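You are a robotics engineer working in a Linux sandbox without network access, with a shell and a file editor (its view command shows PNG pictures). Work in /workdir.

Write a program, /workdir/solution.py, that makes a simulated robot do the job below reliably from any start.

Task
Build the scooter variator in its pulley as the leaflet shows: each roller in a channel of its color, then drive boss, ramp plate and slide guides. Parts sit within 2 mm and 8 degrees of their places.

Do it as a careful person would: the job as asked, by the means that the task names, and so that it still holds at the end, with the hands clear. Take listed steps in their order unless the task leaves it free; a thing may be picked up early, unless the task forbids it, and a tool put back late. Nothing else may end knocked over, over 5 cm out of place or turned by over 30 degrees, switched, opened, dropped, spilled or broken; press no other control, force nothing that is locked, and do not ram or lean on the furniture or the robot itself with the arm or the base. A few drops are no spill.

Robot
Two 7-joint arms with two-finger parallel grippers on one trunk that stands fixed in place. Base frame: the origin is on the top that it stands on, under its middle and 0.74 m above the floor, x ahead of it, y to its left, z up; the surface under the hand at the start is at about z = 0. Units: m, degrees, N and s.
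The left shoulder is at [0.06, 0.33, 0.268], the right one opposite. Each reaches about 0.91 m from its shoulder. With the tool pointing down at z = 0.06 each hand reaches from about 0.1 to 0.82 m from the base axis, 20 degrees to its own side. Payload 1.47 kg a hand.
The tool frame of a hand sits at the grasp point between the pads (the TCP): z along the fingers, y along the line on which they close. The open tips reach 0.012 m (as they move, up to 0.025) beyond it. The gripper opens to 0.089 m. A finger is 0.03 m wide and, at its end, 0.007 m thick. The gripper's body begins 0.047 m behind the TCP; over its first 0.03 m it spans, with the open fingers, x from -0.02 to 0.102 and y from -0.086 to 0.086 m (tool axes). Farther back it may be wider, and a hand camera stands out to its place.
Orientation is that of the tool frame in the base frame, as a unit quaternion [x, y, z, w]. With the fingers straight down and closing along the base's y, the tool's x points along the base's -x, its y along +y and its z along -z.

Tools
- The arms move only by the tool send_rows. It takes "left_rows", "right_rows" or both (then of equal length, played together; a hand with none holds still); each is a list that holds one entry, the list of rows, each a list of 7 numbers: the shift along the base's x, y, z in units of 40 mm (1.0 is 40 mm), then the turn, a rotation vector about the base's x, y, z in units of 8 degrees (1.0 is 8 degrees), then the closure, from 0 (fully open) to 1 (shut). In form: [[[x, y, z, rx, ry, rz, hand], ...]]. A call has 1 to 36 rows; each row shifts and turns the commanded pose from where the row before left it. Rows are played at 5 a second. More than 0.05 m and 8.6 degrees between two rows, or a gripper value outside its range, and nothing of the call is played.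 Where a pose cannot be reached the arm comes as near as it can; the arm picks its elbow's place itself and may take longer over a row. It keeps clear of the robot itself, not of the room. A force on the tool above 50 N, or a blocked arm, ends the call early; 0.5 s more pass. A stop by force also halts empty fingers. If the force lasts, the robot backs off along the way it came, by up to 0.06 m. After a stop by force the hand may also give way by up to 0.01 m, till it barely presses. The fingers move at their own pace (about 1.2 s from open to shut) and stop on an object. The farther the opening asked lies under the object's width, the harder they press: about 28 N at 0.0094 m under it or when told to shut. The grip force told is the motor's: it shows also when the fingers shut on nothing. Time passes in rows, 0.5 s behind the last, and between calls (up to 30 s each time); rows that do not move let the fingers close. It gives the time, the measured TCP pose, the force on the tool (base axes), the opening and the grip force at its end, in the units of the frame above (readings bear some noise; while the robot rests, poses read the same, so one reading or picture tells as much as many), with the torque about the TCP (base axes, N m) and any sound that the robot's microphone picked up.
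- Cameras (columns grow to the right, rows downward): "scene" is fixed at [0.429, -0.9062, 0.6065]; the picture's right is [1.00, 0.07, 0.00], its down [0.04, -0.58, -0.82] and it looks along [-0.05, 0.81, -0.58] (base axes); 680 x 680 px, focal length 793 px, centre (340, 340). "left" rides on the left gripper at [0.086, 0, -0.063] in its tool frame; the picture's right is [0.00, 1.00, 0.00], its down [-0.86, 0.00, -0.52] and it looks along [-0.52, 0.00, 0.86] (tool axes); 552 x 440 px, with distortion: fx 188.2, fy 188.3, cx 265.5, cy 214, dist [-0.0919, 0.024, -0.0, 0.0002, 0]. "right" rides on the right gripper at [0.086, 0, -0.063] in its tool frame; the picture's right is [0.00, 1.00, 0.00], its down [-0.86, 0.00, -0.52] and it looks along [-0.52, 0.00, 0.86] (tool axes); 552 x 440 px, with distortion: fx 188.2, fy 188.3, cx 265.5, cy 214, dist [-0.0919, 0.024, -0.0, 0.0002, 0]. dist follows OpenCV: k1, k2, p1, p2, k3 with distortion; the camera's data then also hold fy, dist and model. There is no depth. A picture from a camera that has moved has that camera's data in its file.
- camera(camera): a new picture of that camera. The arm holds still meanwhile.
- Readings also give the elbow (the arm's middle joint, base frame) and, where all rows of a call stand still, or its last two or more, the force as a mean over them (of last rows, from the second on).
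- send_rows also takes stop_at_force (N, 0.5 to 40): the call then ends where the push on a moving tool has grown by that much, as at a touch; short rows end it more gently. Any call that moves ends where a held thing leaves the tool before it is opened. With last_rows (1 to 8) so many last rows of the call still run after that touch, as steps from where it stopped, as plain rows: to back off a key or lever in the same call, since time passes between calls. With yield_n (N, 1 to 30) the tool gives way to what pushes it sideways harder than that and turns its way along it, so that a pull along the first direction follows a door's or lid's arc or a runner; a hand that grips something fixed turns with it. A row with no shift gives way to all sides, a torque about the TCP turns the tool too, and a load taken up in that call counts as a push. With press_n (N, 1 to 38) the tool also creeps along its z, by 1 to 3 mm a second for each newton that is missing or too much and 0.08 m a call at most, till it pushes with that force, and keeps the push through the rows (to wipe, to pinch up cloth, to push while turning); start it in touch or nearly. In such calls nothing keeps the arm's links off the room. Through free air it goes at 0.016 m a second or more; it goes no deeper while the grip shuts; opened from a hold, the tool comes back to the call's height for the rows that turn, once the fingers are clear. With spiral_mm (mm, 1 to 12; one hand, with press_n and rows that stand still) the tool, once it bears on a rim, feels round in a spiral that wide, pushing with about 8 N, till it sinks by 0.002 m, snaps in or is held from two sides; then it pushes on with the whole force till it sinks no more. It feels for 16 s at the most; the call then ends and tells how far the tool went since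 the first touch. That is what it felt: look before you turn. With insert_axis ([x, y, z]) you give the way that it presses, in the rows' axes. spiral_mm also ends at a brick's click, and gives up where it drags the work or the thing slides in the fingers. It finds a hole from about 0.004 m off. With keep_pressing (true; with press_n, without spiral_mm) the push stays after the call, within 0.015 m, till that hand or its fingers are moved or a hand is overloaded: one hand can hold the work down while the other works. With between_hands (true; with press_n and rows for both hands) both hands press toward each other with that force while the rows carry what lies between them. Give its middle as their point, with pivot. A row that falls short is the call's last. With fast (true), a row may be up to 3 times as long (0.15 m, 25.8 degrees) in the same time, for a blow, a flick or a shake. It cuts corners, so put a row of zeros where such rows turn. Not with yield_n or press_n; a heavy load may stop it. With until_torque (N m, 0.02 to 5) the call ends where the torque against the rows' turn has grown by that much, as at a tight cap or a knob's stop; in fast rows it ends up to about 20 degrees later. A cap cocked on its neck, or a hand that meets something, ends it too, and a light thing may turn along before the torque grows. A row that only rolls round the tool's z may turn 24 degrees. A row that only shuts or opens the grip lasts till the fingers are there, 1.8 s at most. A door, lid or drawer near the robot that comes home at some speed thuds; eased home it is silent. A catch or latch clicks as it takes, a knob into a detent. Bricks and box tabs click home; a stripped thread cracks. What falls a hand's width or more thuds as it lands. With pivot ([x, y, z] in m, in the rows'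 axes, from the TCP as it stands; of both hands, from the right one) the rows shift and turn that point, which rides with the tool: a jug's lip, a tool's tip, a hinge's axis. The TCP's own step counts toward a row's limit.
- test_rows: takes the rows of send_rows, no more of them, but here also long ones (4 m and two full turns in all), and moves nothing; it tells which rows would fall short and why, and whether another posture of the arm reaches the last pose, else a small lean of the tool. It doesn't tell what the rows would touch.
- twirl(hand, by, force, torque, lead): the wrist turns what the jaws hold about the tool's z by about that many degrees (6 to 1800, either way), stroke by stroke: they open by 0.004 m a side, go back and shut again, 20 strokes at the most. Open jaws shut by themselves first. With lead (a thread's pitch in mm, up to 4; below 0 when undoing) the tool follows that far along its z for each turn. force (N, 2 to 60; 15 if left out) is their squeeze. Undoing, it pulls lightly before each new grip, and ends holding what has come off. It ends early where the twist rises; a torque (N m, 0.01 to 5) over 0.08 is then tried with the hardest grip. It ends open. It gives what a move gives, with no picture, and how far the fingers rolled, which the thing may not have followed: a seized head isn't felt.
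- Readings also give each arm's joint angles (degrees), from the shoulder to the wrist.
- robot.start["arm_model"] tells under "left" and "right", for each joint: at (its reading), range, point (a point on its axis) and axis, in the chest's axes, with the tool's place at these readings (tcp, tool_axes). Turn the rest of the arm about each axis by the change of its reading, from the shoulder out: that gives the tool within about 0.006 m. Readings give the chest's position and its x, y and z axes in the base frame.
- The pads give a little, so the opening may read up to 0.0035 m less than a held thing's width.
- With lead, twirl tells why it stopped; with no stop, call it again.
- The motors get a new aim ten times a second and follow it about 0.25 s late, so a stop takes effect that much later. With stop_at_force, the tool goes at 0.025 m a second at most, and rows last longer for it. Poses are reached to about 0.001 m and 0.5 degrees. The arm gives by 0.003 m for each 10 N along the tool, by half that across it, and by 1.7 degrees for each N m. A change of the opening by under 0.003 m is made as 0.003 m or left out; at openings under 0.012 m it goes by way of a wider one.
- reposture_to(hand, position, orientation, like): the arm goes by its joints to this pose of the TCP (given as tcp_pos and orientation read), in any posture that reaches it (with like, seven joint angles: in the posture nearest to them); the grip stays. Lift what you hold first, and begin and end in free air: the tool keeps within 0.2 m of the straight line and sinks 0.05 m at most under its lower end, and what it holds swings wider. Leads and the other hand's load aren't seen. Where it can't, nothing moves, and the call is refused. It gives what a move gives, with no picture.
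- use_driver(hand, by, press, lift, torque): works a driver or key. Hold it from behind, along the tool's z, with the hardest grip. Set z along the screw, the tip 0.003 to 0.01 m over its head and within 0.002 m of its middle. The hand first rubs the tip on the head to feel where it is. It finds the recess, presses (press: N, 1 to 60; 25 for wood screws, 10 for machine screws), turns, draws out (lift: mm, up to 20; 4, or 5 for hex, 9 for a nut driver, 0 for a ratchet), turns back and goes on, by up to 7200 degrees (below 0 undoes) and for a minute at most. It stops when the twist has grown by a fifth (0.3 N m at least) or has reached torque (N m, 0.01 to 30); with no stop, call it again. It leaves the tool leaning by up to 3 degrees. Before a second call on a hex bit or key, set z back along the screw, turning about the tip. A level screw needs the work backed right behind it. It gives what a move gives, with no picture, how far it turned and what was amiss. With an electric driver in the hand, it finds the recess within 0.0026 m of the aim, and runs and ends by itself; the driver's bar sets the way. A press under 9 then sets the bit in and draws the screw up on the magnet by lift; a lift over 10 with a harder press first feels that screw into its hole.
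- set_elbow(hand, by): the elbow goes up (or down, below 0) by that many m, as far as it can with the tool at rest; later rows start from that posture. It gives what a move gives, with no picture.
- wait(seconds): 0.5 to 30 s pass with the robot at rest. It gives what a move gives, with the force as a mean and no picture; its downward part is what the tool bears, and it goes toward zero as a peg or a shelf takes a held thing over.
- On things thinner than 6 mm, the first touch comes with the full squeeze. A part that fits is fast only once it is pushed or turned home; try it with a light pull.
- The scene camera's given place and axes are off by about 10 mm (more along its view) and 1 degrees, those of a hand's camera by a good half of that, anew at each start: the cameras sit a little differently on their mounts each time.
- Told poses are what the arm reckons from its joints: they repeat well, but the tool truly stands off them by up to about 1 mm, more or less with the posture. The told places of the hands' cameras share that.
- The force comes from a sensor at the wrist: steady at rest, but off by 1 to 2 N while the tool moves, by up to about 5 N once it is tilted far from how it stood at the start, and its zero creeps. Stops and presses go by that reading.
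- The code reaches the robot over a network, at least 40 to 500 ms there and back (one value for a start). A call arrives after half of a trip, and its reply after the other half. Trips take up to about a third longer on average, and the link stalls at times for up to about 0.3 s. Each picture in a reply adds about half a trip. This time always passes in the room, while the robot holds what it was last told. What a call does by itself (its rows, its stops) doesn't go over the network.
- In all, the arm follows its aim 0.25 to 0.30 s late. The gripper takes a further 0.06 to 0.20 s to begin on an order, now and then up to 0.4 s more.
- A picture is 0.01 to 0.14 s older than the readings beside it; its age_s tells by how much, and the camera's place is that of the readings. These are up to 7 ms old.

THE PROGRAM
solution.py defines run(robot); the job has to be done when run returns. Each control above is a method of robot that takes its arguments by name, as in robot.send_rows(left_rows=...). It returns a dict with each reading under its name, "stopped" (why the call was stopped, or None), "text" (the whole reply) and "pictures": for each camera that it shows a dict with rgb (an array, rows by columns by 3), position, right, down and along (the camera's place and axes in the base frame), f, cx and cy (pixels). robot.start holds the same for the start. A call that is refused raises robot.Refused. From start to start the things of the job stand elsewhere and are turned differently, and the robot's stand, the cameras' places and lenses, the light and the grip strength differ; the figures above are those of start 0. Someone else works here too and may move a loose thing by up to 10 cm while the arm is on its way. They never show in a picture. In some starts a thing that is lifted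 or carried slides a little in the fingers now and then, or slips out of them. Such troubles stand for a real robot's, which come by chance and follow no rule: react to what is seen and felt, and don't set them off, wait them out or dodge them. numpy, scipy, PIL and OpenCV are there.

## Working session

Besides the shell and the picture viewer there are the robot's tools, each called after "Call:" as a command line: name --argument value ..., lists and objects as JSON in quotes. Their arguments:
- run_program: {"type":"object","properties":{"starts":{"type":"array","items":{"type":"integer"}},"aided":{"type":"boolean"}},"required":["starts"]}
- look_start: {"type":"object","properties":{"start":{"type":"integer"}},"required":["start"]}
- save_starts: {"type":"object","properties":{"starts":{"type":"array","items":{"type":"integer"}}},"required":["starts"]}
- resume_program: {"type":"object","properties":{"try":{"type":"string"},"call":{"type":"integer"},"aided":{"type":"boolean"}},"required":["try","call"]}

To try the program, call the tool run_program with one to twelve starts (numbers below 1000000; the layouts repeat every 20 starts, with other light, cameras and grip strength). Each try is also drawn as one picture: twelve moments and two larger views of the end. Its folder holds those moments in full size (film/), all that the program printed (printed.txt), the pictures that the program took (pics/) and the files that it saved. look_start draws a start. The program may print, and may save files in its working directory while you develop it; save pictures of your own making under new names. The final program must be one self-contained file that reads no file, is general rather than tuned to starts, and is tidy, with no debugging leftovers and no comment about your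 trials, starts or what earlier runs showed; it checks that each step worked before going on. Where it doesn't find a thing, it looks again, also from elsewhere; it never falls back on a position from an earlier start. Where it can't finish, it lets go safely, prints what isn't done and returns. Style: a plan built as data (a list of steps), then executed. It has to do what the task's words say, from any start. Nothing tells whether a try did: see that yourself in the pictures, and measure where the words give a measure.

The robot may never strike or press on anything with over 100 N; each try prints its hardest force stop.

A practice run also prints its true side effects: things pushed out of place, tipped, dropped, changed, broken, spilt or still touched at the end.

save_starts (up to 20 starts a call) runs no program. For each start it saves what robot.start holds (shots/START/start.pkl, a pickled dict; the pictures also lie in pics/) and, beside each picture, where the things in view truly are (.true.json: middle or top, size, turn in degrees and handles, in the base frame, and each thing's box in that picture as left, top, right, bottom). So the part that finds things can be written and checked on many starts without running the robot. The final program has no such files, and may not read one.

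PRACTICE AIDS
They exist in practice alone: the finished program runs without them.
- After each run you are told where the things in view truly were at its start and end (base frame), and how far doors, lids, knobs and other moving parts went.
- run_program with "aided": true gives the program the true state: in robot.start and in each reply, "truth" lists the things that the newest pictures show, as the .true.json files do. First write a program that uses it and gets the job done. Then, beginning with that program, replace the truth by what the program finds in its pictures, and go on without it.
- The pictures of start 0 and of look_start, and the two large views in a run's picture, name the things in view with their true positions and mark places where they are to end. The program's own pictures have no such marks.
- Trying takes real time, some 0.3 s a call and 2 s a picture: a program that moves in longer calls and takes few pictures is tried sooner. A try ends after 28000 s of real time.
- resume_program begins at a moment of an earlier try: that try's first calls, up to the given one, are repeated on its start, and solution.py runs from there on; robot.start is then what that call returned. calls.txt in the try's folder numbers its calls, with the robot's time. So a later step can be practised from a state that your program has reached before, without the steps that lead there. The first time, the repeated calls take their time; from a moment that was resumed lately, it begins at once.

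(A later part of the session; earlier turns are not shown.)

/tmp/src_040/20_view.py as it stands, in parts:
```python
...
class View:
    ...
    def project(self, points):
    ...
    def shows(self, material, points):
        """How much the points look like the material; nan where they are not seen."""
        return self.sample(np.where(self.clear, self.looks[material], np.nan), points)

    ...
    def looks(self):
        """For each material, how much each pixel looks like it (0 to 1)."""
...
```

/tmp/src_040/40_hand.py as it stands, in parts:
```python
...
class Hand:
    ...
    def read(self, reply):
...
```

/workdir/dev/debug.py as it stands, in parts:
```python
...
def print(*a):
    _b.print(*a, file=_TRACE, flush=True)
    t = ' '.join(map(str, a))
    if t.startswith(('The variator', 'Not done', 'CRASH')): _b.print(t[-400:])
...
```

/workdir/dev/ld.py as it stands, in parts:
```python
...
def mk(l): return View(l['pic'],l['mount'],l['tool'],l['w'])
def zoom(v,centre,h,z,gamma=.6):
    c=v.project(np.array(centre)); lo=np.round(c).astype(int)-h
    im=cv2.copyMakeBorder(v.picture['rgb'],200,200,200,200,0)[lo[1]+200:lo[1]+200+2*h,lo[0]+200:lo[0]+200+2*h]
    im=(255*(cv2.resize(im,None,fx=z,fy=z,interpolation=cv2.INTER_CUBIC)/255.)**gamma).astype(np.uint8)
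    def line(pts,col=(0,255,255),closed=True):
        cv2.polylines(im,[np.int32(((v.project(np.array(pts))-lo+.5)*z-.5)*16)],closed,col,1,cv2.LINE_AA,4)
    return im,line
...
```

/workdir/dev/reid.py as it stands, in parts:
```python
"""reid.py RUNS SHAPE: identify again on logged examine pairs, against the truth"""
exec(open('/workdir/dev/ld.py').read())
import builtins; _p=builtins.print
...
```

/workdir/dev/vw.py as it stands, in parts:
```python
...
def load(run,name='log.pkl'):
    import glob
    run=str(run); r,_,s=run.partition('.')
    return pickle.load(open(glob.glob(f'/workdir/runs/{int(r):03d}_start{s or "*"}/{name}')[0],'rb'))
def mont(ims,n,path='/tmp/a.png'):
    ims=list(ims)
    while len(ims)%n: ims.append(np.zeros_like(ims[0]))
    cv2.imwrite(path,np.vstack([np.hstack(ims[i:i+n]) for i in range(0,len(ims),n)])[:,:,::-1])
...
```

```bash
cd /workdir; cat src/40_hand.py src/45_grips.py src/30_room.py
```

```text
# ---------------------------------------------------------------- moving a hand
# A pose is (x, y, z, yaw, lean): the TCP, the heading in which the camera looks, and the
# tool's turn from upright about the line on which the fingers close.

DOWN = np.diag([-1.0, 1.0, -1.0])
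FULL_OPENING, FINGER_HALF_WIDTH, CARRY_Z, CLEAR_Z = 0.089, 0.015, 0.071, 0.12
UPPER_ARM, FOREARM, WRIST_OFFSET, FLANGE = 0.298, 0.351, 0.076, 0.247
HAND_BALLS = np.array([
    (0, 0, -0.07, 0.028), (0, 0.035, -0.07, 0.028), (0, -0.035, -0.07, 0.028),
    (0, 0.02, -0.105, 0.04), (0, -0.02, -0.105, 0.04), (0, 0, -0.15, 0.046), (0, 0, -0.2, 0.048),
    (0, 0, -0.25, 0.052), (0.088, 0, -0.068, 0.024), (0.06, 0, -0.09, 0.014),
    (-0.042, 0.015, -0.09, 0.027), (-0.042, -0.015, -0.09, 0.027)])


def tool_axes(poses):
    return turn("z", poses[..., 3]) @ DOWN @ turn("y", poses[..., 4])


def tool_frame(pose):
    return frame(tool_axes(pose), pose[:3])


def pose_of(tool):
    yaw = bearing(tool[:3, 1]) - 90
    return np.r_[tool[:3, 3], wrap(yaw), np.degrees(np.arctan2(-tool[:3, 2] @ polar(1, yaw), -tool[2, 2]))]


def raised(pose, by):
    return pose + [0, 0, by, 0, 0]


def alike(pose, other):
    return (abs(wrap(pose - other)) < [0.015, 0.015, 0.015, 45, 10]).all()


def hand_balls(opening):
    """Balls (x, y, z, radius) in the tool frame that together cover the hand."""
    pad, tip = opening / 2, finger_reach(opening)
    finger = [(x, pad + radius, tip - back, radius)
              for radius, back, count in ((0.0005, 0.0005, 2), (0.0035, 0.0035, 6), (0.0045, 0.011, 5),
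                                          (0.007, 0.019, 3), (0.008, 0.032, 2))
              for x in np.linspace(-1, 1, count) * (FINGER_HALF_WIDTH - radius)] + [(0, pad + 0.018, tip - 0.055, 0.017)]
    return np.vstack([HAND_BALLS, finger, np.multiply(finger, [1, -1, 1, 1])])


def ball_centres(poses, balls):
    return poses[..., None, :3] + balls[:, :3] @ np.swapaxes(tool_axes(poses), -1, -2)


def in_steps(poses, step, degrees):
    """The way through the poses, from the first on, in steps no longer than these."""
    result = []
    for start, end in zip(poses, poses[1:]):
        change = np.r_[end[:3] - start[:3], wrap(end[3:] - start[3:])]
        count = int(np.ceil(max(norm(change[:3]) / step, norm(change[3:]) / degrees, 1)))
        result.append(start + change * np.arange(1, count + 1)[:, None] / count)
    return np.vstack(result)


def arc(centre, start, end, past_back, least, most=np.inf):
    """Points from start to end that wind round the centre, within these radii between the ends."""
    offsets = np.array([start, end]) - centre
    first, sweep = bearing(offsets[0]), bearing(offsets[1]) - bearing(offsets[0])
    sweep -= past_back * np.copysign(360, sweep)
    share = np.linspace(0, 1, max(5, int(abs(sweep) / 25) + 2))
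    radii = norm(offsets[0]) * (1 - share) + norm(offsets[1]) * share
    radii[1:-1] = radii[1:-1].clip(least, most)
    return centre + polar(radii, first + sweep * share)[:, :2]


class Hand:
    def __init__(self, robot, side):
        self.robot, self.side, self.shoulder = robot, side, SHOULDERS[side]
        self.mount, self.calibrated = np.zeros(6), False
        self.setbacks = 0       # how often it has failed to take over the work
        self.closure = 0.0
        self.load = None        # the Load between the fingers
        self.read(robot.start)

    def read(self, reply):
        orientation = Rotation.from_quat(reply[f"{self.side}_orientation"])
        self.tool = frame(orientation.as_matrix(), reply[f"{self.side}_tcp_pos"])
        self.pose = pose_of(self.tool)
        self.opening, self.joints = reply[f"{self.side}_gripper_width"], reply[f"{self.side}_joint angles"]
        self.force = np.array(reply[f"{self.side}_wrist_force"])  # dbg
        if self.load and (self.opening < 0.006 or "left the tool" in (reply["stopped"] or "")):
            name, self.load = self.load.kind.name, None
            raise Dropped(f"the {name} slipped out of the fingers")

    def view_in(self, reply):
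        return View(reply["pictures"][self.side], self.mount, self.tool, self.opening)

    def look(self):
        return self.view_in(self.robot.camera(camera=self.side))

    def rows(self, poses):
        axes = Rotation.from_matrix(np.concatenate([[self.tool[:3, :3]], tool_axes(poses)]))
        shifts = np.diff(np.vstack([self.pose[:3], poses[:, :3]]), axis=0) / 0.04
        turns = (axes[1:] * axes[:-1].inv()).as_rotvec(degrees=True) / 8
        return np.column_stack([shifts, turns, np.full(len(poses), self.closure)]).tolist()

    def send(self, rows, **options):
        """Plays the rows; returns why the robot stopped early, if it did."""
        for first in range(0, len(rows), 36):
            reply = self.robot.send_rows(**{f"{self.side}_rows": [rows[first:first + 36]]}, **options)
            self.read(reply)
            if reply["stopped"]:
                return reply["stopped"]

    def still(self, count):
        return [[0.0] * 6 + [self.closure]] * count

    def move(self, *poses, step=0.035, rest=1, **options):
        step = step if self.load is None else min(step, 0.02)
        return self.send(self.rows(in_steps([self.pose, *poses], step, 8)) + self.still(rest), **options)

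    def follow(self, way):
        """Goes along a way through free air, in legs if the hand is empty; returns whether it arrived."""
        poses = in_steps([self.pose, *way], 0.035, 8)
        for leg in [way] if self.load else np.array_split(poses, np.ceil(len(poses) / 10)):
            if self.move(*leg):
                return False
            if abs(self.joints[2]) > 15 and not self.load and self.lowest(self.pose) > CARRY_Z + 0.012:
                self.raise_elbow()
        return norm(self.pose[:3] - way[-1, :3]) < 0.008

    def raise_elbow(self):
        """Brings the elbow, which strays aside as the arm moves, back over the line to the wrist."""
        posture = np.multiply(self.joints, [1, 1, 0, 1, 0, 1, 1]) + self.joints[2] * np.eye(7)[0]
        orientation = Rotation.from_matrix(self.tool[:3, :3]).as_quat()
        with suppress(self.robot.Refused):
            self.read(self.robot.reposture_to(hand=self.side, position=self.pose[:3].tolist(),
                                              orientation=orientation.tolist(), like=posture.tolist()))

    def feel_to(self, pose, force):
        """Moves slowly to the pose; returns whether a touch stopped it."""
        return bool(self.move(pose, step=0.003, rest=0, stop_at_force=force))

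    def home_in(self, pose):
        """Comes down on the pose in stages, each making up for what the last one missed."""
        for height in (0.006, 0.003, 0.0):
            self.move(raised(pose, height), step=0.015, rest=2)

    def set_opening(self, opening):
        self.closure = float(np.clip(1 - opening / FULL_OPENING, 0, 1))
        self.send(self.still(1))

    def reaches(self, poses):
        rows = self.rows(np.array(poses))
        return "every row is in reach" in self.robot.test_rows(**{f"{self.side}_rows": [rows]})["text"].lower()

    def roll(self, poses):
        """The wrist's last joint, roughly: 0 has the camera on the side away from the shoulder."""
        return wrap(poses[..., 3] - bearing(poses[..., :3] - self.shoulder) - 180)

    def winding(self):
        """The present roll; near half a turn, only the joint tells which way round it goes."""
        joint = self.joints[6] * np.sign(self.shoulder[1])
        return joint + wrap(self.roll(self.pose) - joint)

    def wrist(self, poses):
        """With the elbow up: the wrist's place from the shoulder, and the shoulder's from the tool's axis."""
        along = tool_axes(poses)[..., 2]
        inward = self.shoulder - (poses[..., :3] - FLANGE * along)
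        aside = inward - (inward * along).sum(-1, keepdims=True) * along
        return WRIST_OFFSET * aside / norm(aside)[..., None] - inward, aside

    def elbow(self, poses):
        wrist, _ = self.wrist(poses)
        stretch = norm(wrist)
        opening = np.arccos(np.clip((UPPER_ARM ** 2 + stretch ** 2 - FOREARM ** 2) / (2 * UPPER_ARM * stretch), -1, 1))
        rise = np.arcsin(wrist[..., 2] / stretch) + opening
        return self.shoulder + polar(UPPER_ARM * np.cos(rise), bearing(wrist), UPPER_ARM * np.sin(rise))

    def slack(self, poses):
        """How far the poses are from the arm's limits: below 0 is out of reach, 1 is easy."""
        wrist, aside = self.wrist(poses)
        roll = np.degrees(np.arccos(np.clip(-(tool_axes(poses)[..., 0] * aside).sum(-1) / norm(aside), -1, 1)))
        return np.minimum.reduce([(norm(wrist) - 0.135) / 0.04, (0.642 - norm(wrist)) / 0.04, (156 - roll) / 40,
                                  (norm(aside) - 0.12) / 0.04, np.ones_like(roll)])

    def balls(self):
        balls = hand_balls(FULL_OPENING * (1 - self.closure) if self.load is None else self.opening)
        return balls if self.load is None else np.vstack([balls, self.load.balls()])

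    def lowest(self, pose):
        balls = self.balls()
        return (ball_centres(pose, balls)[:, 2] - balls[:, 3]).min()

    def aloft(self, pose, z=CARRY_Z):
        """The pose, raised till all of the hand and its load is above z."""
        return raised(pose, max(0.0, z - self.lowest(pose)))

    def ways(self, start, goal, gate=None):
        """Ways that lead up, across and down to the goal: round the shoulder, or straight.

        With a gate (centre, radius), the first ones stay outside that circle for as long as they can."""
        for height in (CARRY_Z, 0.15, 0.29):
            ends = np.array([self.aloft(start, height), self.aloft(goal, height)])
            wide, close, tight = (arc(self.shoulder[:2], *ends[:, :2], False, *radii)
                                  for radii in ((0.23, np.inf), (0.23, 0.28), (0.17, 0.17)))
            tracks = [wide, np.linspace(*ends[:, :2], 5), close] + [tight] * (height > 0.2)
            if gate and height == CARRY_Z:
                centre, radius = gate
                entry = centre + polar(radius, bearing(goal[:2] - centre))[:2]
                rounds = [arc(centre, start[:2], entry, past_back, radius) for past_back in (False, True)]
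                tracks = [np.vstack([track, goal[:2]]) for track in sorted(rounds, key=len)] + tracks
            ends[:, 3] = self.roll(ends)
            for track in tracks:
                lengths = np.r_[0, np.cumsum(norm(np.diff(track, axis=0)) + 1e-6)]
                way = ends[0] + (ends[1] - ends[0]) * lengths[:, None] / lengths[-1]
                way[:, :2] = track
                way[:, 3] += bearing(way[:, :3] - self.shoulder) + 180
                yield np.vstack([way, goal])


# ---------------------------------------------------------------- holding a part

@dataclass(frozen=True)
class Pinch:
    """A place where the pads can hold a part, in the part's frame."""
    width: float
    face: np.ndarray            # points midway between the two faces that the pads press on
    depth: float                # how far the finger tips go beyond the middle of these
    line: tuple = None          # along which the fingers close; None is any line across the part's z
    collar: tuple = ()          # (radius, z) of rings that stand out beside the pads
    headings: tuple = tuple(range(0, 360, 30))      # from which it is taken if it stands and has no line
    cost: float = 0.0
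    give: float = 0.0015        # by how much the opening may read less than the width


def on_axis(low, high):
    return lattice([0], [0], np.linspace(low, high, 6)) * MM


# The first pinch of each shape is the one with which it is seated; those askew get it out of a tight spot.
ASKEW = (-68, -45, -22, 22, 45, 68)
PINCHES = {
    "roller": [Pinch(0.015, ring(0.0085, 0, 24), 0.0, (0, 0, 1)),
               Pinch(0.020, on_axis(-6, 6), 0.003),
               Pinch(0.018, on_axis(-6, 6) - [0, 0.0075, 0], 0.003, cost=4),
               *(Pinch(0.024, on_axis(-4, 4), 0.003, turn("y", askew) @ UP, cost=2) for askew in ASKEW)],
    "boss": [Pinch(0.020, on_axis(38, 47), 0.0065, collar=((0.016, 0.034),)),
             Pinch(0.026, on_axis(4, 24), 0.004, collar=((0.016, 0.034),)),
             Pinch(0.032, on_axis(32.5, 34), 0.006)],
    "plate": [Pinch(0.032, on_axis(12, 17), 0.004, collar=((0.021, 0.009), (0.028, 0.009)),
                    headings=tuple(lattice([0, 120, 240], [0, -25, 25]).sum(1)), give=0.0035)],
    "guide": [Pinch(0.017, lattice([-5, 0, 5], [0], [7, 10, 13]) * MM, 0.0035, (0, 1, 0)),
              Pinch(0.015, lattice([0], [-6, 0, 6], [7, 10, 13]) * MM, 0.0035, (1, 0, 0)),
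              Pinch(0.015, lattice([-3, 1, 5], [-3.5, 3.5], [7.5]) * MM, 0.002, (0, 0, 1)),
              *(Pinch(0.022, on_axis(6, 12), 0.003, polar(1, askew), cost=2) for askew in ASKEW)],
}
LEANS = (-22, -12, 0, 12, 24, 36, 50)


@dataclass
class Load:
    kind: Kind
    where: np.ndarray   # the part's frame in the tool frame

    @property
    def points(self):
        return carry(self.where, corners(self.kind.solids))

    def balls(self):
        return np.column_stack([self.points[::3], np.full(len(self.points[::3]), 0.001)])

    def pose_for(self, where):
        return pose_of(where @ np.linalg.inv(self.where))


@dataclass
class Grasp:
    pose: np.ndarray
    pinch: Pinch
    opening: float

    def took(self, opening, squarely):
        """Whether fingers that stopped at this opening hold the part."""
        least, most = (-self.pinch.give, 0.0007) if squarely else (-0.011, 0.011)
        return opening > 0.007 and least < opening - self.pinch.width < most


def load_of(kind, tool, where):
    """What a tool holds that has closed on a part. The pads centre it and square it up."""
    held = np.linalg.inv(tool) @ where
    if kind.shape == "roller" and abs(held[1, 2]) > 0.9:
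        held[:3, :3], held[1, 3] = DOWN @ LYING, 0.0
    elif where[2, 2] > 0.998 and abs(tool[2, 2]) > 0.999 and kind.shape != "roller":
        yaw = bearing(where[:3, 0]) - pose_of(tool)[3]
        held[:3, :3], held[1, 3] = DOWN @ turn("z", 90 * round(yaw / 90) if kind is GUIDE else yaw), 0.0
    return Load(kind, held)


def tilt_of(kind, rise):
    """How far a part is from the attitude in which it is seated, from the rise of its own z."""
    angle = np.degrees(np.arccos(np.clip(rise, -1, 1)))
    return abs(angle - 90) if kind.shape == "roller" else angle


def pinch_poses(kind, pinch, where, direct, astray):
    """The poses that put the pads on a pinch, and how well each holds it.

    The direct ones hold the part so that it can go straight into the pulley."""
    if pinch.line is None:
        upright = abs(where[2, 2]) > 0.96
        yaws = bearing(where[:3, 0 if upright else 2]) + np.array(pinch.headings if upright else (0, 180))
    else:
        line = where[:3, :3] @ pinch.line
        yaws = bearing(line) + np.array([90, -90] if abs(line[2]) < 0.45 else [])
    if not direct:
        choices = LEANS, span(0.01, 0.005), np.arange(-0.009, 0.003, 0.001) if astray else span(0.005, 0.0025)
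    elif kind.shape == "roller":
        choices = LEANS[:-1], span(0.008, 0.004), [0, -0.002, -0.004]
    else:
        choices = [0], [0], [0]
    yaw, lean, aside, deeper = lattice(yaws, *choices).T
    reach, poses = finger_reach(pinch.width), np.column_stack([np.zeros((len(yaw), 3)), yaw, lean])
    axes = tool_axes(poses)
    offsets = np.column_stack([aside, 0 * aside, pinch.depth + deeper - reach])
    poses[:, :3] = carry(where, pinch.face.mean(0)) + np.einsum("nij,nj->ni", axes, offsets)

    def in_tool(points):
        return np.moveaxis((carry(where, points) - poses[:, None, :3]) @ axes, -1, 0)

    x, _, z = in_tool(pinch.face)
    cover = ((abs(x) < FINGER_HALF_WIDTH - 0.0015) & (z < reach - 0.0018)).mean(1)
    for radius, height in pinch.collar:
        x, y, z = in_tool(ring(radius, height, 36))
        cover[((abs(x) < FINGER_HALF_WIDTH + 0.001) & (z < reach + 0.001) & (abs(y) > pinch.width / 2)).any(1)] = 0
    return poses[cover > 0.15], (2 * np.sqrt(cover) - 40 * abs(aside) - pinch.cost)[cover > 0.15]


# ---------------------------------------------------------------- the seats

@dataclass(frozen=True)
class Seat:
    origin: tuple       # where the part's frame comes, for a seat at angle 0 in the pulley's frame
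    turns: tuple        # its axes there, all alike by its symmetry
    entry: float        # the height above that from which it can touch the pulley
    force: float        # with which it is felt into place
    leeway: float       # how far above its place it may be let go


SEATS = {
    "roller": Seat((0.038, 0, 0.045), tuple(turn("z", flip) @ turn("y", lean) @ LYING
                                            for flip in (0, 180) for lean in (0, 12, -12)), 0.008, 4, 0.0015),
    "boss": Seat((0, 0, 0.016), tuple(turn("z", range(0, 360, 30))), 0.033, 12, 0.018),
    "plate": Seat((0, 0, 0.0455), tuple(turn("z", FINS)), 0.017, 6, 0.0025),
    "guide": Seat((GUIDE_RADIUS, 0, 0.0487), (np.eye(3),), 0.014, 5, 0.0025),
}


# ---------------------------------------------------------------- the room

LEAFLET_HALF_WIDTH, LEAFLET_HALF_DEPTH, LEAFLET_HEIGHT, LEAFLET_LEAN = 0.21, 0.0965, 0.265, 0.60


def leaflet_face(across, heights):
    across, z = lattice(across, heights).T
    return np.column_stack([across, z * LEAFLET_LEAN - LEAFLET_HALF_DEPTH, z])


def find_leaflet(views):
    """The leaflet's spot (x, y, yaw) and how well it fits."""
    def pattern(gap):
        across, heights = span(0.2, 0.04), np.linspace(0.03, 0.23, 4)
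        inner, outer = LEAFLET_HALF_WIDTH - gap, LEAFLET_HALF_WIDTH + gap
        front = leaflet_face(across, [0]) - [0, gap, 0]
        return [(leaflet_face(across, [gap]), "paper", 1), (front, "mat", 1),
                (leaflet_face([-inner, inner], heights), "paper", 1),
                (leaflet_face([-outer, outer], heights), "paper", -1),
                (leaflet_face(across[::2], [LEAFLET_HEIGHT - gap]), "paper", 0.5),
                (leaflet_face(across[::2], [LEAFLET_HEIGHT + gap]), "paper", -0.5)]

    spots = lattice(np.arange(0.3, 0.85, 0.025), span(0.6, 0.025), np.arange(-180, 1, 7.5))
    spot, score = best_match(views, pattern(0.02), spots)
    for gap, step in ((0.012, 0.008), (0.007, 0.003)):
        near = lattice(span(4 * step, step), span(4 * step, step), span(800 * step, 200 * step))
        spot, score = best_match(views, pattern(gap), spot + near)
    return spot, score


def mat_points(view):
    """Points on the outline of the bare mat, as far as the view shows it clearly."""
    mat = cv2.morphologyEx((view.looks["mat"] > 0.5).astype(np.uint8), cv2.MORPH_OPEN, np.ones((9, 9)))
    count, labels, stats, _ = cv2.connectedComponentsWithStats(mat)
    if count < 2:
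        return np.zeros((0, 2))
    rows, columns = np.nonzero((labels == 1 + stats[1:, cv2.CC_STAT_AREA].argmax())[::3, ::3])
    points = view.at_height(np.column_stack([columns, rows]) * 3, 0.0)
    return points[norm(points - view.position) < 2.6 * view.position[2], :2]


SHOULDERS = {"left": np.array([0.06, 0.33, 0.268]), "right": np.array([0.06, -0.33, 0.268])}
ROBOT_POSTS = [(0.06, 0.33, 0.062, 0.33), (0.06, -0.33, 0.062, 0.33), (0.0, 0.0, 0.05, 0.12)]
CLUTTER_DEPTH, CLUTTER_HEIGHT, LEAFLET_MARGIN = 0.17, 0.21, 0.015


class Room:
    """What the hands keep clear of. Behind the leaflet, all beyond the mat seen so far is wall."""

    def __init__(self, leaflet):
        self.from_leaflet = frame(turn("z", leaflet[2]), [*leaflet[:2], 0])
        self.backward = polar(1, leaflet[2] + 90 + span(9, 3))
        feet = carry(self.from_leaflet, lattice([-LEAFLET_HALF_WIDTH, LEAFLET_HALF_WIDTH], [LEAFLET_HALF_DEPTH], [0]))
        self.depths = (feet @ self.backward.T).max(0)

    def note_mat(self, view):
        self.depths = np.maximum(self.depths, (mat_points(view) @ self.backward[:, :2].T).max(0, initial=-1))

    def wall_gap(self, points):
        return (self.depths - points @ self.backward.T).min(-1)

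    def leaflet_gap(self, points):
        across, back, z = np.moveaxis(carry(np.linalg.inv(self.from_leaflet), points), -1, 0)
        face = (z * LEAFLET_LEAN - LEAFLET_HALF_DEPTH - back) / np.hypot(1, LEAFLET_LEAN)
        gaps = np.stack([abs(across) - LEAFLET_HALF_WIDTH, face, z - LEAFLET_HEIGHT], -1)
        return np.where(gaps.max(-1) > 0, norm(gaps.clip(0)), gaps.max(-1))

    def gap(self, points, posts=(), leaflet_margin=LEAFLET_MARGIN):
        """The room to spare round each point. posts are upright cylinders: (x, y, radius, top)."""
        wall, z = self.wall_gap(points), points[..., 2]
        posts = np.array([*ROBOT_POSTS, *posts])
        beside = norm(points[..., None, :2] - posts[:, :2]) - posts[:, 2]
        return np.minimum.reduce([z, wall - 0.03, np.maximum(wall - CLUTTER_DEPTH, z - CLUTTER_HEIGHT),
                                  self.leaflet_gap(points) - leaflet_margin,
                                  np.maximum(beside, z[..., None] - posts[:, 3]).min(-1)])
```

```bash
cd /workdir; cat dev/vw.py; sed -n '/slipped out/,$p' runs/041_start30/trace.txt | tail -90 | cut -c1-260
```

```text
import pickle,sys,cv2,numpy as np
def load(run,name='log.pkl'):
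    import glob
    run=str(run); r,_,s=run.partition('.')
    return pickle.load(open(glob.glob(f'/workdir/runs/{int(r):03d}_start{s or "*"}/{name}')[0],'rb'))
def mont(ims,n,path='/tmp/a.png'):
    ims=list(ims)
    while len(ims)%n: ims.append(np.zeros_like(ims[0]))
    cv2.imwrite(path,np.vstack([np.hstack(ims[i:i+n]) for i in range(0,len(ims),n)])[:,:,::-1])
def crop(im,cx,cy,h,z,gamma=1):
    c=cv2.getRectSubPix(im,(2*h,2*h),(cx,cy))
    c=cv2.resize(c,None,fx=z,fy=z,interpolation=cv2.INTER_CUBIC)
    return (255*(c/255.)**gamma).astype(np.uint8)
slide guide at 150 degrees
    [state at call 648, cpu 72]
    choices [(4.0, [0.2, 0.07], 'left', True), (3.3, [0.2, 0.07], 'right', True), (0.5, [0.2, 0.07], 'left', False)]
    [pic 107 examine]
    [pic 108 examine]
    hypotheses [(0, 0.082), (0, 0.123), (0, 0.078), (1, 0.143), (1, 0.129), (2, 0.158), (1, 0.209), (5, 0.183)]
    hovers [-1.3, -2.0, -1.9, 1.1, 3.0, -2.0, 1.3, -1.3]
    tilted 3.3 0.079
    examined [203.   72.    9.2] 0.1 [202.7  72.3  -1.9] 116.2 up [0. 0. 1.] 0.078
    choices [(4.7, [0.2, 0.07], 'left', True), (3.9, [0.2, 0.07], 'right', True), (1.0, [0.2, 0.07], 'left', False)]
    [pic 109 pick]
    again [-0.1 -0.   1.4] 0.157 grasp [-244.    0.] 0.017 0.031
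    gripped 0.0168 [-0.4 -0.6 -0. ] [-0.3 -0.9  0.5]
    [pic 110 seat_guide] held [ 0.   0.5 -0.2] tilt 1
    pulley [ 0.32 -0.01  0.03  0.1 ] 49.0
    notch 56 -0.48
      on fin False [-1.5 -0.1  7.9] [0.4 0.9 0.6]
      against [1.2 0.1 8.4] [0.  0.9 0.3]
      foot in False [ 0.5 -0.3  3.3] [-0.9  2.4  0.9]
      home [ 0.5 -0.4 -0.4] [0.1 1.4 0.3]
    [pic 111 review] plate r0.0 z55 tilt0 yaw0; guide r46.0 z56 tilt0 yaw-1; guide r45.7 z56 tilt0 yaw-1;
    pulley [-0.28  0.24 -0.13 -0.27] 56.0
    [pic 112 guide_sits]
    [pic 113 guide_sits]
    guide 30 [0.5] [0.7]
    [pic 114 guide_sits]
    [pic 115 guide_sits]
    guide 150 [-0.3  0.8] [1.1]
slide guide at 270 degrees
    [state at call 695, cpu 75]
    choices []
    [pic 116 search]
    [pic 117 search]
    [pic 118 search]
    [pic 119 search]
    [pic 120 search]
    [pic 121 search]
    [pic 122 search]
    [pic 123 search]
    [pic 124 search]
    [pic 125 search]
    [pic 126 search]
    [pic 127 search]
    choices [(0.4, [0.29, 0.28], 'right', True), (0.4, [0.33, 0.28], 'right', True), (0.3, [0.3, 0.28], 'right', True)]
    [pic 128 examine]
slide guide at 270 degrees: the slide guide is not where it was seen
slide guide at 270 degrees
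    [state at call 789, cpu 77]
    choices []
    [pic 129 search]
    [pic 130 search]
    [pic 131 search]
    [pic 132 search]
    [pic 133 search]
    [pic 134 search]
    [pic 135 search]
    [pic 136 search]
    [pic 137 search]
    [pic 138 search]
    [pic 139 search]
    [pic 140 search]
    choices [(0.4, [0.38, 0.36], 'left', True), (0.4, [0.33, 0.28], 'left', True), (0.4, [0.39, 0.41], 'left', True)]
    [pic 141 examine]
    [pic 142 examine]
    hypotheses [(0, 0.687), (0, 0.694), (0, 0.715), (1, 0.634), (1, 0.645), (1, 0.644), (1, 0.665), (1, 0.671), (1, 0.651), (1, 0.663), (1, 0.647)]
    hovers [-4.0, -5.8, -4.4, -3.2, -1.5, -0.1, -2.7, -3.8, -1.3, -2.9, -3.7]
    tilted 4.2 0.667
    examined [383.9 387.8  -3. ] 2.4 [383.2 391.1  13.7] 55.4 up [ 0.  0. -1.] 0.651
slide guide at 270 degrees: what seemed a slide guide does not look like one
slide guide at 270 degrees
    [state at call 876, cpu 82]
    choices []
    [pic 143 search]
    [pic 144 search]
    [pic 145 search]
    [pic 146 search]
    [pic 147 search]
    [pic 148 search]
    [pic 149 search]
    [pic 150 search]
    [pic 151 search]
    [pic 152 search]
    [pic 153 search]
    [pic 154 search]
    choices [(0.4, [0.33, 0.28], 'right', True), (0.3, [0.3, 0.28], 'right', True), (-0.3, [0.33, 0.28], 'left', True)]
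    [pic 155 examine]
slide guide at 270 degrees: the slide guide is not where it was seen
Giving up: the slide guide at 270 degrees has failed 6 times
Not done: slide guide at 270 degrees
[calls 966]
```

View /workdir/runs/041_start30/film.png

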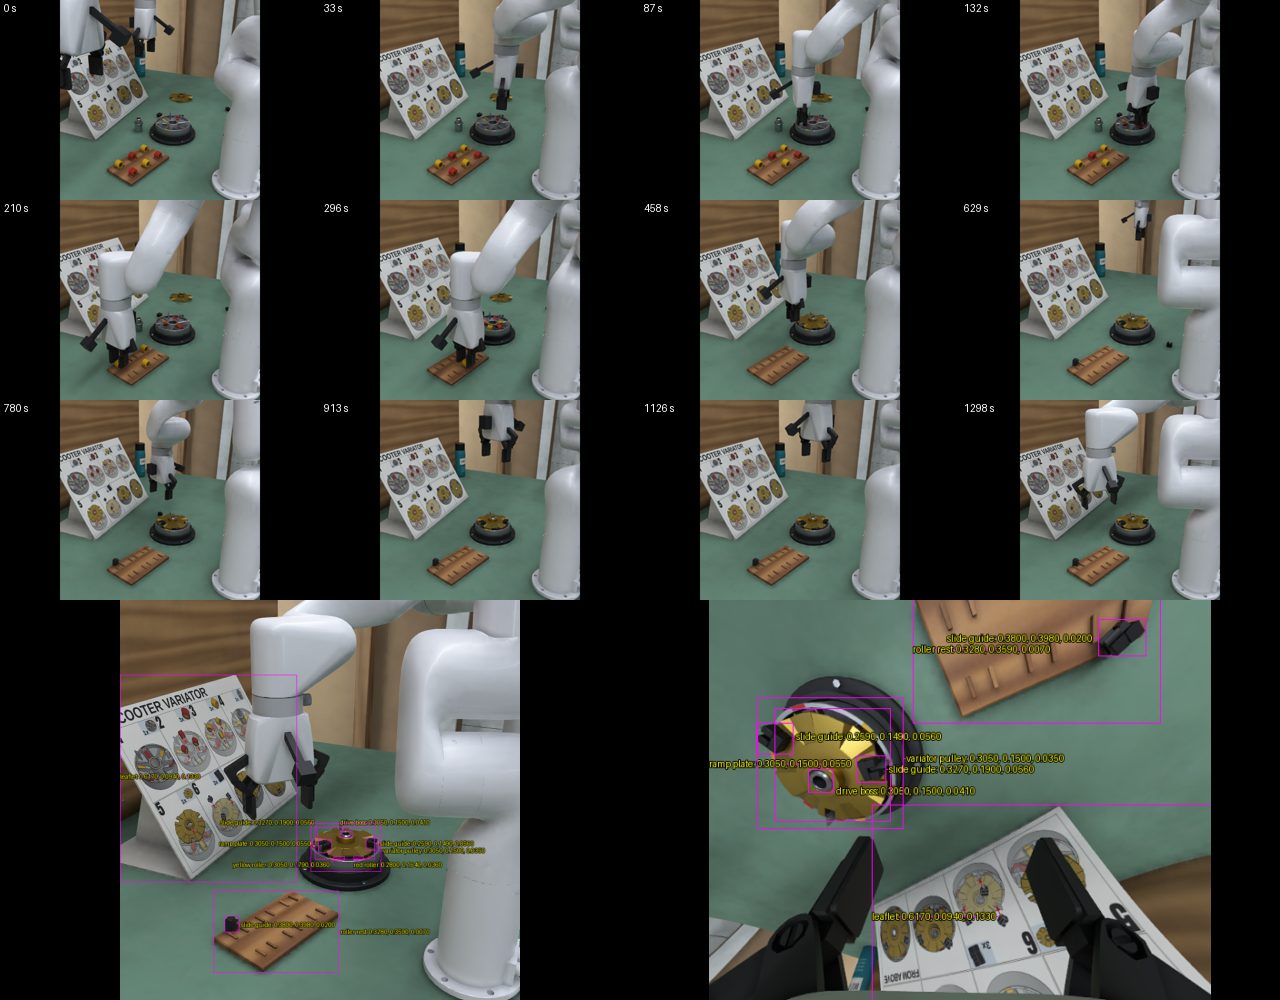

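```bash
cd /workdir; cat > /tmp/t.py <<'E'
exec(open('/workdir/dev/ld.py').read())
ims=[]
for run,idx,p in (('41.30',[116,117,119,141,142,155],(0.38,0.398,0.02)),('41.31',None,(0.277,0.38,0.018)),('41.34',None,(0.307,0.02,0.009))):
    L=load(run)
    if idx is None:
        idx=[i for i in range(len(L)-45,len(L)) if np.isfinite(mk(L[i]).shows('mat',np.array(p)))][::4][:6]
    for i in idx:
        v=mk(L[i]); im,line=zoom(v,p,40,3,0.7)
        c=np.rint(v.project(np.array(p))).astype(int)
        m=np.dstack([v.looks['dark'],v.looks['mat'],v.looks['gold']])
        m=cv2.copyMakeBorder((255*m).astype(np.uint8),200,200,200,200,0)[c[1]+160:c[1]+240,c[0]+160:c[0]+240]
        if m.shape[:2]!=(80,80): continue
        ims.append(np.vstack([im,cv2.resize(m,(240,240),interpolation=cv2.INTER_NEAREST)]))
        cv2.putText(ims[-1],f'{run} {i}',(3,15),0,.5,(255,0,255))
mont(ims,6)
E
python3 /tmp/t.py
```

```text
(no output)
```

View /tmp/a.png

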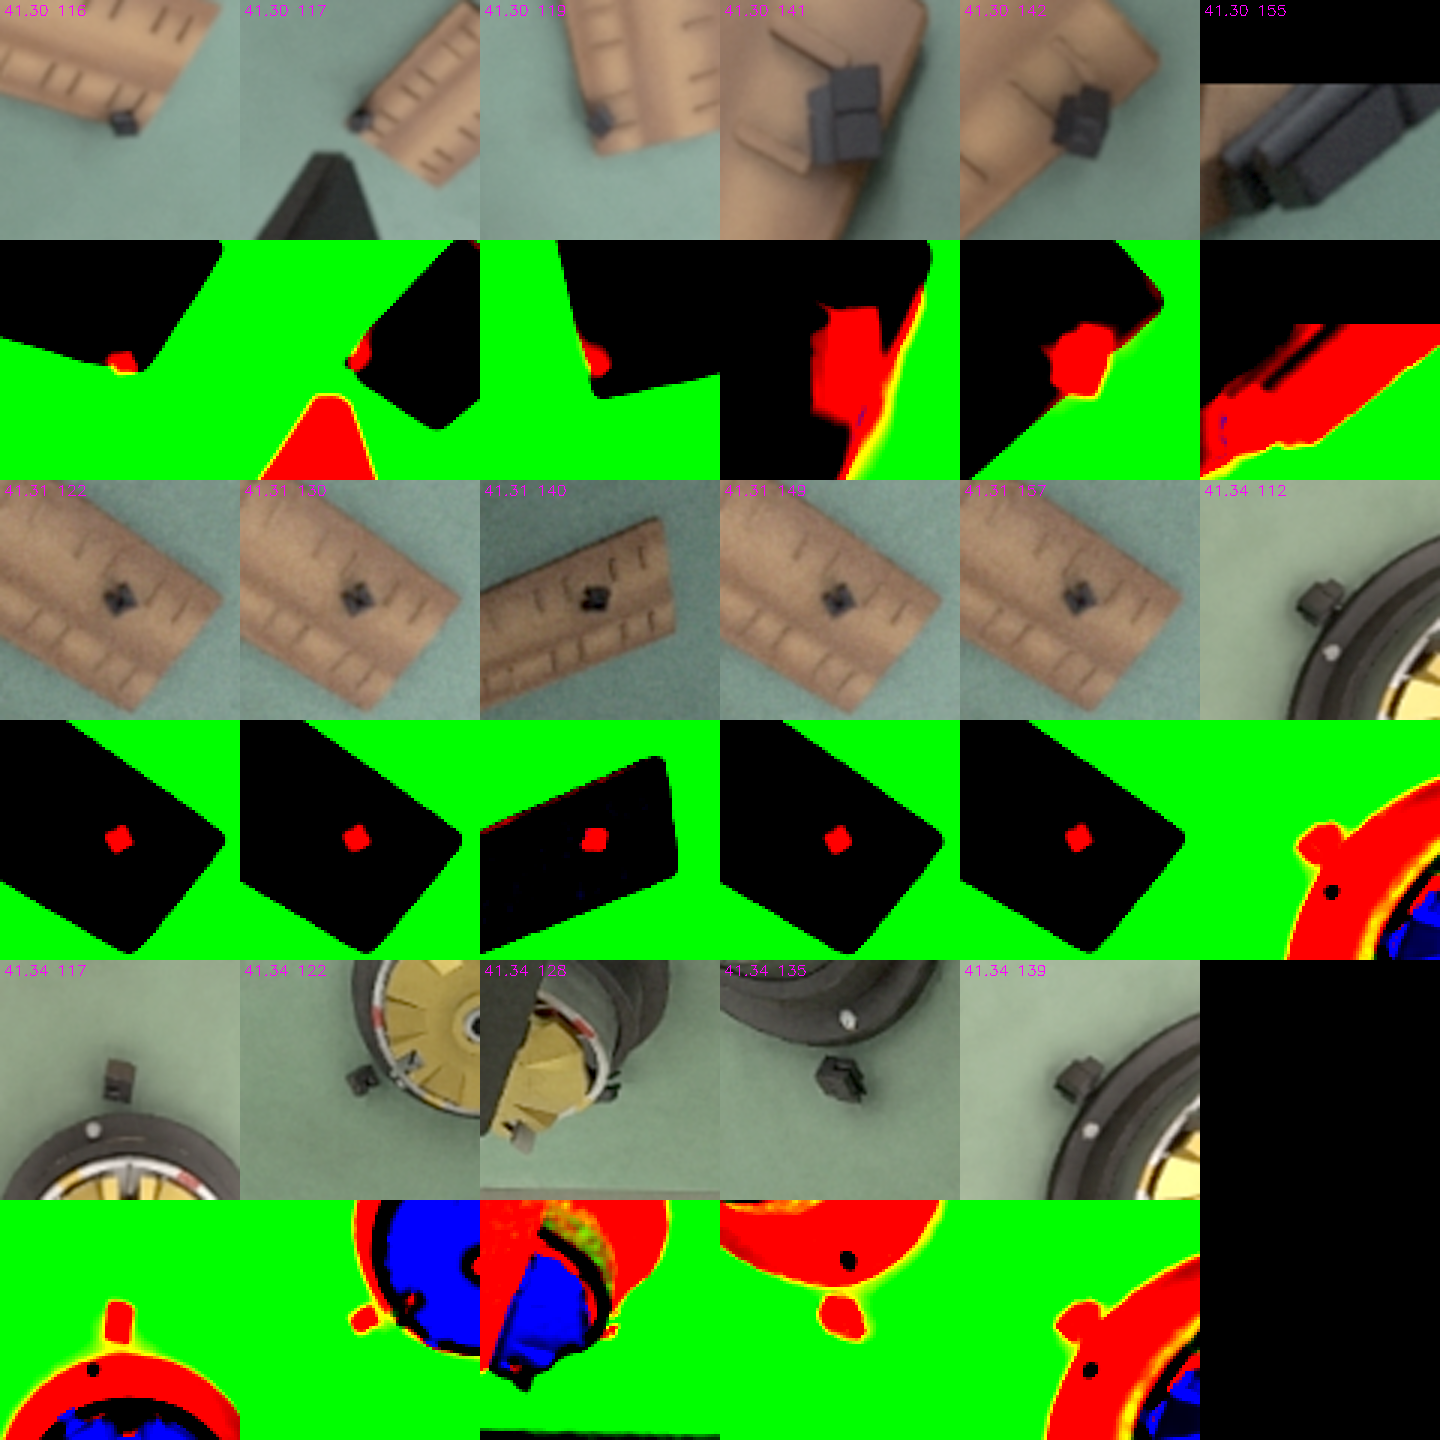

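```bash
cd /workdir; sed -n '/TEST DROP/,$p' runs/041_start29/trace.txt | grep -v search | cut -c1-200 | head -70; sed -n '/TEST DROP/,$p' runs/041_start32/trace.txt | grep -v search | cut -c1-200 | head -50; cat dev/debug.py
```

```text
    TEST DROP? ramp plate [-9. -9.] 12.0
    [pic 53 _dropping_seat]
    LANDED? r 15 a 110 z 69 tilt 10 yaw 8
ramp plate: test drop
    [pic 54 free_hand]
    [pic 55 review] plate r15.8 z69 tilt10 yaw8;
    pulley [ 0.29 -0.09 -0.25  0.34] 21.0
    plate sits 7 [[-0.08, 8.78], [1.07, 5.35], [-2.48, 6.08]]
    [pic 56 guide_sits]
    [pic 57 guide_sits]
    guide 270 [10. 10.] [10.]
    astray ramp plate [-2.2 10.7 56. ]
    [pic 58 review] plate r15.8 z69 tilt10 yaw8;
    pulley [-0.32 -0.5   0.36 -0.05] 24.0
    plate sits 8 [[-0.43, 2.33], [-2.93, 7.05], [2.4, 6.85]]
    astray ramp plate [-1.8  9.3 56. ]
ramp plate
    [state at call 338, cpu 39]
    stray grasp [-1.8  9.3 82.4] [215.   0.] 0.032 0.046 398
    gripped 0.0 [ 4.2 -2.2 22.3] [ 0.1  0.7 14.2]
ramp plate: the fingers missed the ramp plate
    [pic 59 free_hand]
    [pic 60 review] plate r18.1 z69 tilt10 yaw40;
    pulley [ 0.34  0.73  0.03 -0.61] 30.0
    plate sits 5 [[-0.02, -8.37], [-2.6, -5.21], [1.43, -4.55]]
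    [pic 61 guide_sits]
    [pic 62 guide_sits]
    guide 30 [10. 10.] [10.]
    astray ramp plate [-15.9   5.4  56. ]
    [pic 63 review] plate r18.1 z69 tilt10 yaw40;
    pulley [ 0.09 -0.02 -0.03  0.22] 20.0
    plate sits 8 [[-1.51, 1.27], [0.86, 2.35], [0.61, -0.25]]
    astray ramp plate [-13.2   4.1  56. ]
ramp plate
    [state at call 369, cpu 40]
    stray grasp [-13.2   4.1  82.4] [95.  0.] 0.032 0.046 293
    gripped 0.0 [ 1.1 -0.7 15.3] [-0.8 -1.2  6.8]
ramp plate: the fingers missed the ramp plate
    [pic 64 free_hand]
    [pic 65 review]
    pulley [ 0.01 -0.34  0.01 -0.11] 103.0
ramp plate
    [state at call 389, cpu 41]
    choices []
    [pic 72 calibrate]
    [pic 73 calibrate]
    [pic 74 calibrate]
    [pic 75 calibrate]
    [pic 76 calibrate]
  calibrated right [  0.357    0.2085 104.6606   0.    ] [ 0.004   0.0052  0.0043  0.3277 -0.1762  0.1944] 80.8 5
    choices []
ramp plate: no ramp plate is in reach
ramp plate
    [state at call 480, cpu 43]
    choices []
    choices []
ramp plate: no ramp plate is in reach
ramp plate
    [state at call 550, cpu 44]
    choices []
    choices []
ramp plate: no ramp plate is in reach
Giving up: the ramp plate has failed 6 times
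Not done: ramp plate, slide guide at 30 degrees, slide guide at 150 degrees, slide guide at 270 degrees
[calls 624]
    TEST DROP? ramp plate [ 13. -52.] 54.0
    [pic 58 _dropping_seat]
    LANDED? r 92 a -115 z 37 tilt 33 yaw 117
ramp plate: test drop
    [pic 59 free_hand]
    [pic 60 review]
    pulley [ 0.58 -0.37  0.44 -0.33] 95.0
    astray ramp plate [-24.5 -64.   56. ]
    [pic 61 review]
    pulley [0.04 0.3  0.01 0.14] 105.0
ramp plate
    [state at call 388, cpu 43]
    choices []
    choices [(0.3, [0.27, 0.01], 'left', True), (-1.1, [0.27, 0.01], 'right', True), (-3.7, [0.27, 0.01], 'left', False)]
    [pic 74 examine]
ramp plate: the ramp plate is not where it was seen
ramp plate
    [state at call 473, cpu 44]
    choices []
    choices [(-0.5, [0.26, 0.01], 'right', True), (-3.0, [0.26, 0.01], 'left', True), (-3.8, [0.26, 0.01], 'right', False)]
    [pic 87 examine]
    [pic 88 examine]
    hypotheses [(0, 0.742), (0, 0.721), (0, 0.726)]
    hovers [7.5, 12.5, 8.5]
    tilted 20.8 0.73
    examined [259.5  25.9  39.8] 2.6 [264.   26.3  22.5] 70.9 up [0. 0. 1.] 0.721
ramp plate: what seemed a ramp plate does not look like one
ramp plate
    [state at call 568, cpu 48]
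    choices []
    choices [(-2.1, [0.27, 0.0], 'left', True), (-3.5, [0.27, 0.0], 'right', True), (-3.7, [0.27, 0.0], 'left', False)]
    [pic 101 examine]
ramp plate: the ramp plate is not where it was seen
ramp plate
    [state at call 652, cpu 49]
    choices []
    choices [(-2.9, [0.26, 0.01], 'right', True), (-3.8, [0.26, 0.01], 'right', False), (-4.5, [0.26, 0.01], 'left', False)]
    [pic 114 examine]
    [pic 115 examine]
    hypotheses [(0, 0.718), (0, 0.743), (0, 0.729)]
    hovers [12.6, 7.9, 7.1]
    tilted 20.7 0.724
    examined [259.7  25.8  39.8] 2.4 [263.9  26.3  22.6] 71.0 up [0. 0. 1.] 0.718
ramp plate: what seemed a ramp plate does not look like one
ramp plate
    [state at call 747, cpu 52]
    choices []
    choices [(-3.8, [0.27, 0.01], 'left', False), (-4.5, [0.27, 0.01], 'right', False), (-4.7, [0.27, 0.01], 'left', True)]
    [pic 128 examine]
ramp plate: the ramp plate is not where it was seen
# ======== development hooks ========
import pickle, traceback, inspect, base64, time as _time
np.set_printoptions(suppress=True, linewidth=200)
_LOG, _SHOP, _STATES, _CALLS, _LAST = [], [], {}, [0], {}
import builtins as _b
_TRACE = open('trace.txt', 'w')
def print(*a):
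    _b.print(*a, file=_TRACE, flush=True)
    t = ' '.join(map(str, a))
    if t.startswith(('The variator', 'Not done', 'CRASH')): _b.print(t[-400:])
class _Robot:
    def __init__(s, r): s._r = r; s.start = r.start; s.Refused = r.Refused
    def __getattr__(s, n):
        f = getattr(s._r, n)
        def g(**k):
            _CALLS[0] += 1; d = f(**k); _LAST['reply'] = d
            if d.get('stopped') and 'as much as was asked' not in d['stopped']: print('    [call %d STOP] %s' % (_CALLS[0], d['stopped'][:200]))
            if 'sound' in d['text'].lower() or 'click' in d['text'].lower(): print('    [sound]', [l for l in d['text'].split('\n') if 'sound' in l.lower() or 'click' in l.lower()])
            return d
        return g
_read = Hand.read
_ELB = []
def _logged_read(self, reply):
    try: _read(self, reply)
    finally:
        e = np.array(reply[self.side + '_elbow']); m = self.elbow(self.pose)
        _ELB.append((_CALLS[0], self.side, self.pose.copy(), e, m, np.array(reply[self.side + '_joint angles'])))
Hand.read = _logged_read
_look = Hand.look
def _logged_look(self):
    v = _look(self); reply = _LAST['reply']
    tags = [f.function for f in inspect.stack()[1:3]]
    _LOG.append(dict(tag=tags[tags[0] == 'look_at'], side=self.side, pic=v.picture, tool=self.tool, w=self.opening, mount=self.mount.copy(),
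                     load=None if self.load is None else (self.load.kind.name, self.load.where.copy()), truth=reply.get('truth'),
                     pulley=None if _SHOP[0].pulley is None else _SHOP[0].pulley.copy(), call=_CALLS[0], done=len(_SHOP[0].done)))
    note = ''
    T = reply.get('truth')
    if T and self.load is not None:
        pts = corners(self.load.kind.solids); mid = carry(self.tool @ self.load.where, (pts.min(0) + pts.max(0)) / 2)
        c = [t for t in T if t['name'] == self.load.kind.name]
        if c:
            t = min(c, key=lambda t: norm(t['centre'] - mid)); e = (t['centre'] - mid) @ self.tool[:3, :3] * 1000
            note += ' held %s tilt %s%s' % (e.round(1), t.get('tilt'), ' SLID' if norm(e) > 2.2 else '')
    if T and _LOG[-1]['tag'] in ('review',):
        P = [t for t in T if t['name'] == 'variator pulley']
        for t in T:
            if P and t['name'] in ('slide guide', 'ramp plate') and t['centre'][2] > 0.04:
                d = np.subtract(t['centre'], P[0]['centre'])
                note += ' %s r%.1f z%.0f tilt%d yaw%d;' % (t['name'][-5:], norm(d[:2]) * 1e3, t['centre'][2] * 1e3, t['tilt'], wrap(t['yaw'] - P[0]['yaw'] - 30 * (t['name'] == 'slide guide'), 120))
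    print('    [pic %d %s]' % (len(_LOG) - 1, _LOG[-1]['tag']) + note)
    return v
Hand.look = _logged_look
_init = Workshop.__init__
def _shop_init(self, robot):
    _SHOP.append(self); _init(self, robot)
Workshop.__init__ = _shop_init
def _reaches(self, poses):
    rows = self.rows(np.array(poses))
    t = self.robot.test_rows(**{f"{self.side}_rows": [rows]})["text"]
    ok = "every row is in reach" in t.lower()
    if not ok: print('    [unreach]', self.side, np.round(poses[-1], 3), len(rows), t[:200])
    return ok
Hand.reaches = _reaches
_attempt = Workshop.attempt
def _saving_attempt(s, step):
    if s.hand is not None:
        _STATES[_CALLS[0]] = dict(pulley=s.pulley.copy(), done=[PLAN.index(d) for d in s.done], room=dict(s.room.__dict__), bare=np.packbits(s.bare),
            parts=[(KINDS.index(p.kind), p.position, p.doubt, p.where, p.astray) for p in s.parts], hand=s.hands.index(s.hand),
            hands=[(h.mount, h.calibrated, h.closure) for h in s.hands])
    print('    [state at call %d, cpu %.0f]' % (_CALLS[0], _time.process_time()))
    return _attempt(s, step)
Workshop.attempt = _saving_attempt
def _restore(s, blob):
    d = pickle.loads(base64.b64decode(blob))
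    s.pulley = d['pulley']; s.done = {PLAN[i] for i in d['done']}; s.room = Room(np.zeros(3)); s.room.__dict__.update(d['room'])
    s.bare = np.unpackbits(d['bare'])[:s.bare.size].reshape(s.bare.shape) > 0
    s.parts = [Part(KINDS[k], *rest) for k, *rest in d['parts']]; s.hand = s.hands[d['hand']]
    for h, (m, c, cl) in zip(s.hands, d['hands']): h.mount, h.calibrated, h.closure = m, c, cl
_run = run
def run(robot):
    try:
        _run(_Robot(robot))
    except Exception:
        print('CRASH', traceback.format_exc())
    finally:
        print('[calls %d]' % _CALLS[0])
        pickle.dump(_ELB, open('elbow.pkl', 'wb')); pickle.dump(_LOG, open('log.pkl', 'wb')); pickle.dump(_STATES, open('states.pkl', 'wb'))
```

```bash
cd /workdir; cat > /tmp/t.py <<'E'
exec(open('/workdir/dev/ld.py').read())
ims=[]
for run,idx in (('41.29',[55,58,60,63,64,65]),('41.32',[59,60,61,74,87,88])):
    L=load(run)
    for i in idx:
        l=L[i]; v=mk(l); p=np.r_[l['pulley'][:2],0.04]
        t=[t for t in l['truth'] if t['name']=='ramp plate']
        if t: p=(p+t[0]['centre'])/2; print(run,i,t[0]['centre'],t[0]['tilt'])
        im,line=zoom(v,p,120,1.5,0.7)
        ims.append(im); cv2.putText(ims[-1],f'{run} {i}',(3,15),0,.5,(255,0,255))
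mont(ims,4)
E
python3 /tmp/t.py
```

```text
41.29 55 [0.344, 0.2, 0.069] 10
41.29 58 [0.344, 0.2, 0.069] 10
41.29 60 [0.359, 0.19, 0.069] 10
41.29 63 [0.359, 0.19, 0.069] 10
41.29 64 [0.394, 0.13, 0.034] 31
41.29 65 [0.394, 0.13, 0.034] 31
41.32 59 [0.263, 0.009, 0.037] 33
41.32 60 [0.263, 0.009, 0.037] 33
41.32 61 [0.263, 0.009, 0.037] 33
41.32 74 [0.263, 0.009, 0.037] 33
41.32 87 [0.263, 0.009, 0.037] 33
41.32 88 [0.263, 0.009, 0.037] 33
```

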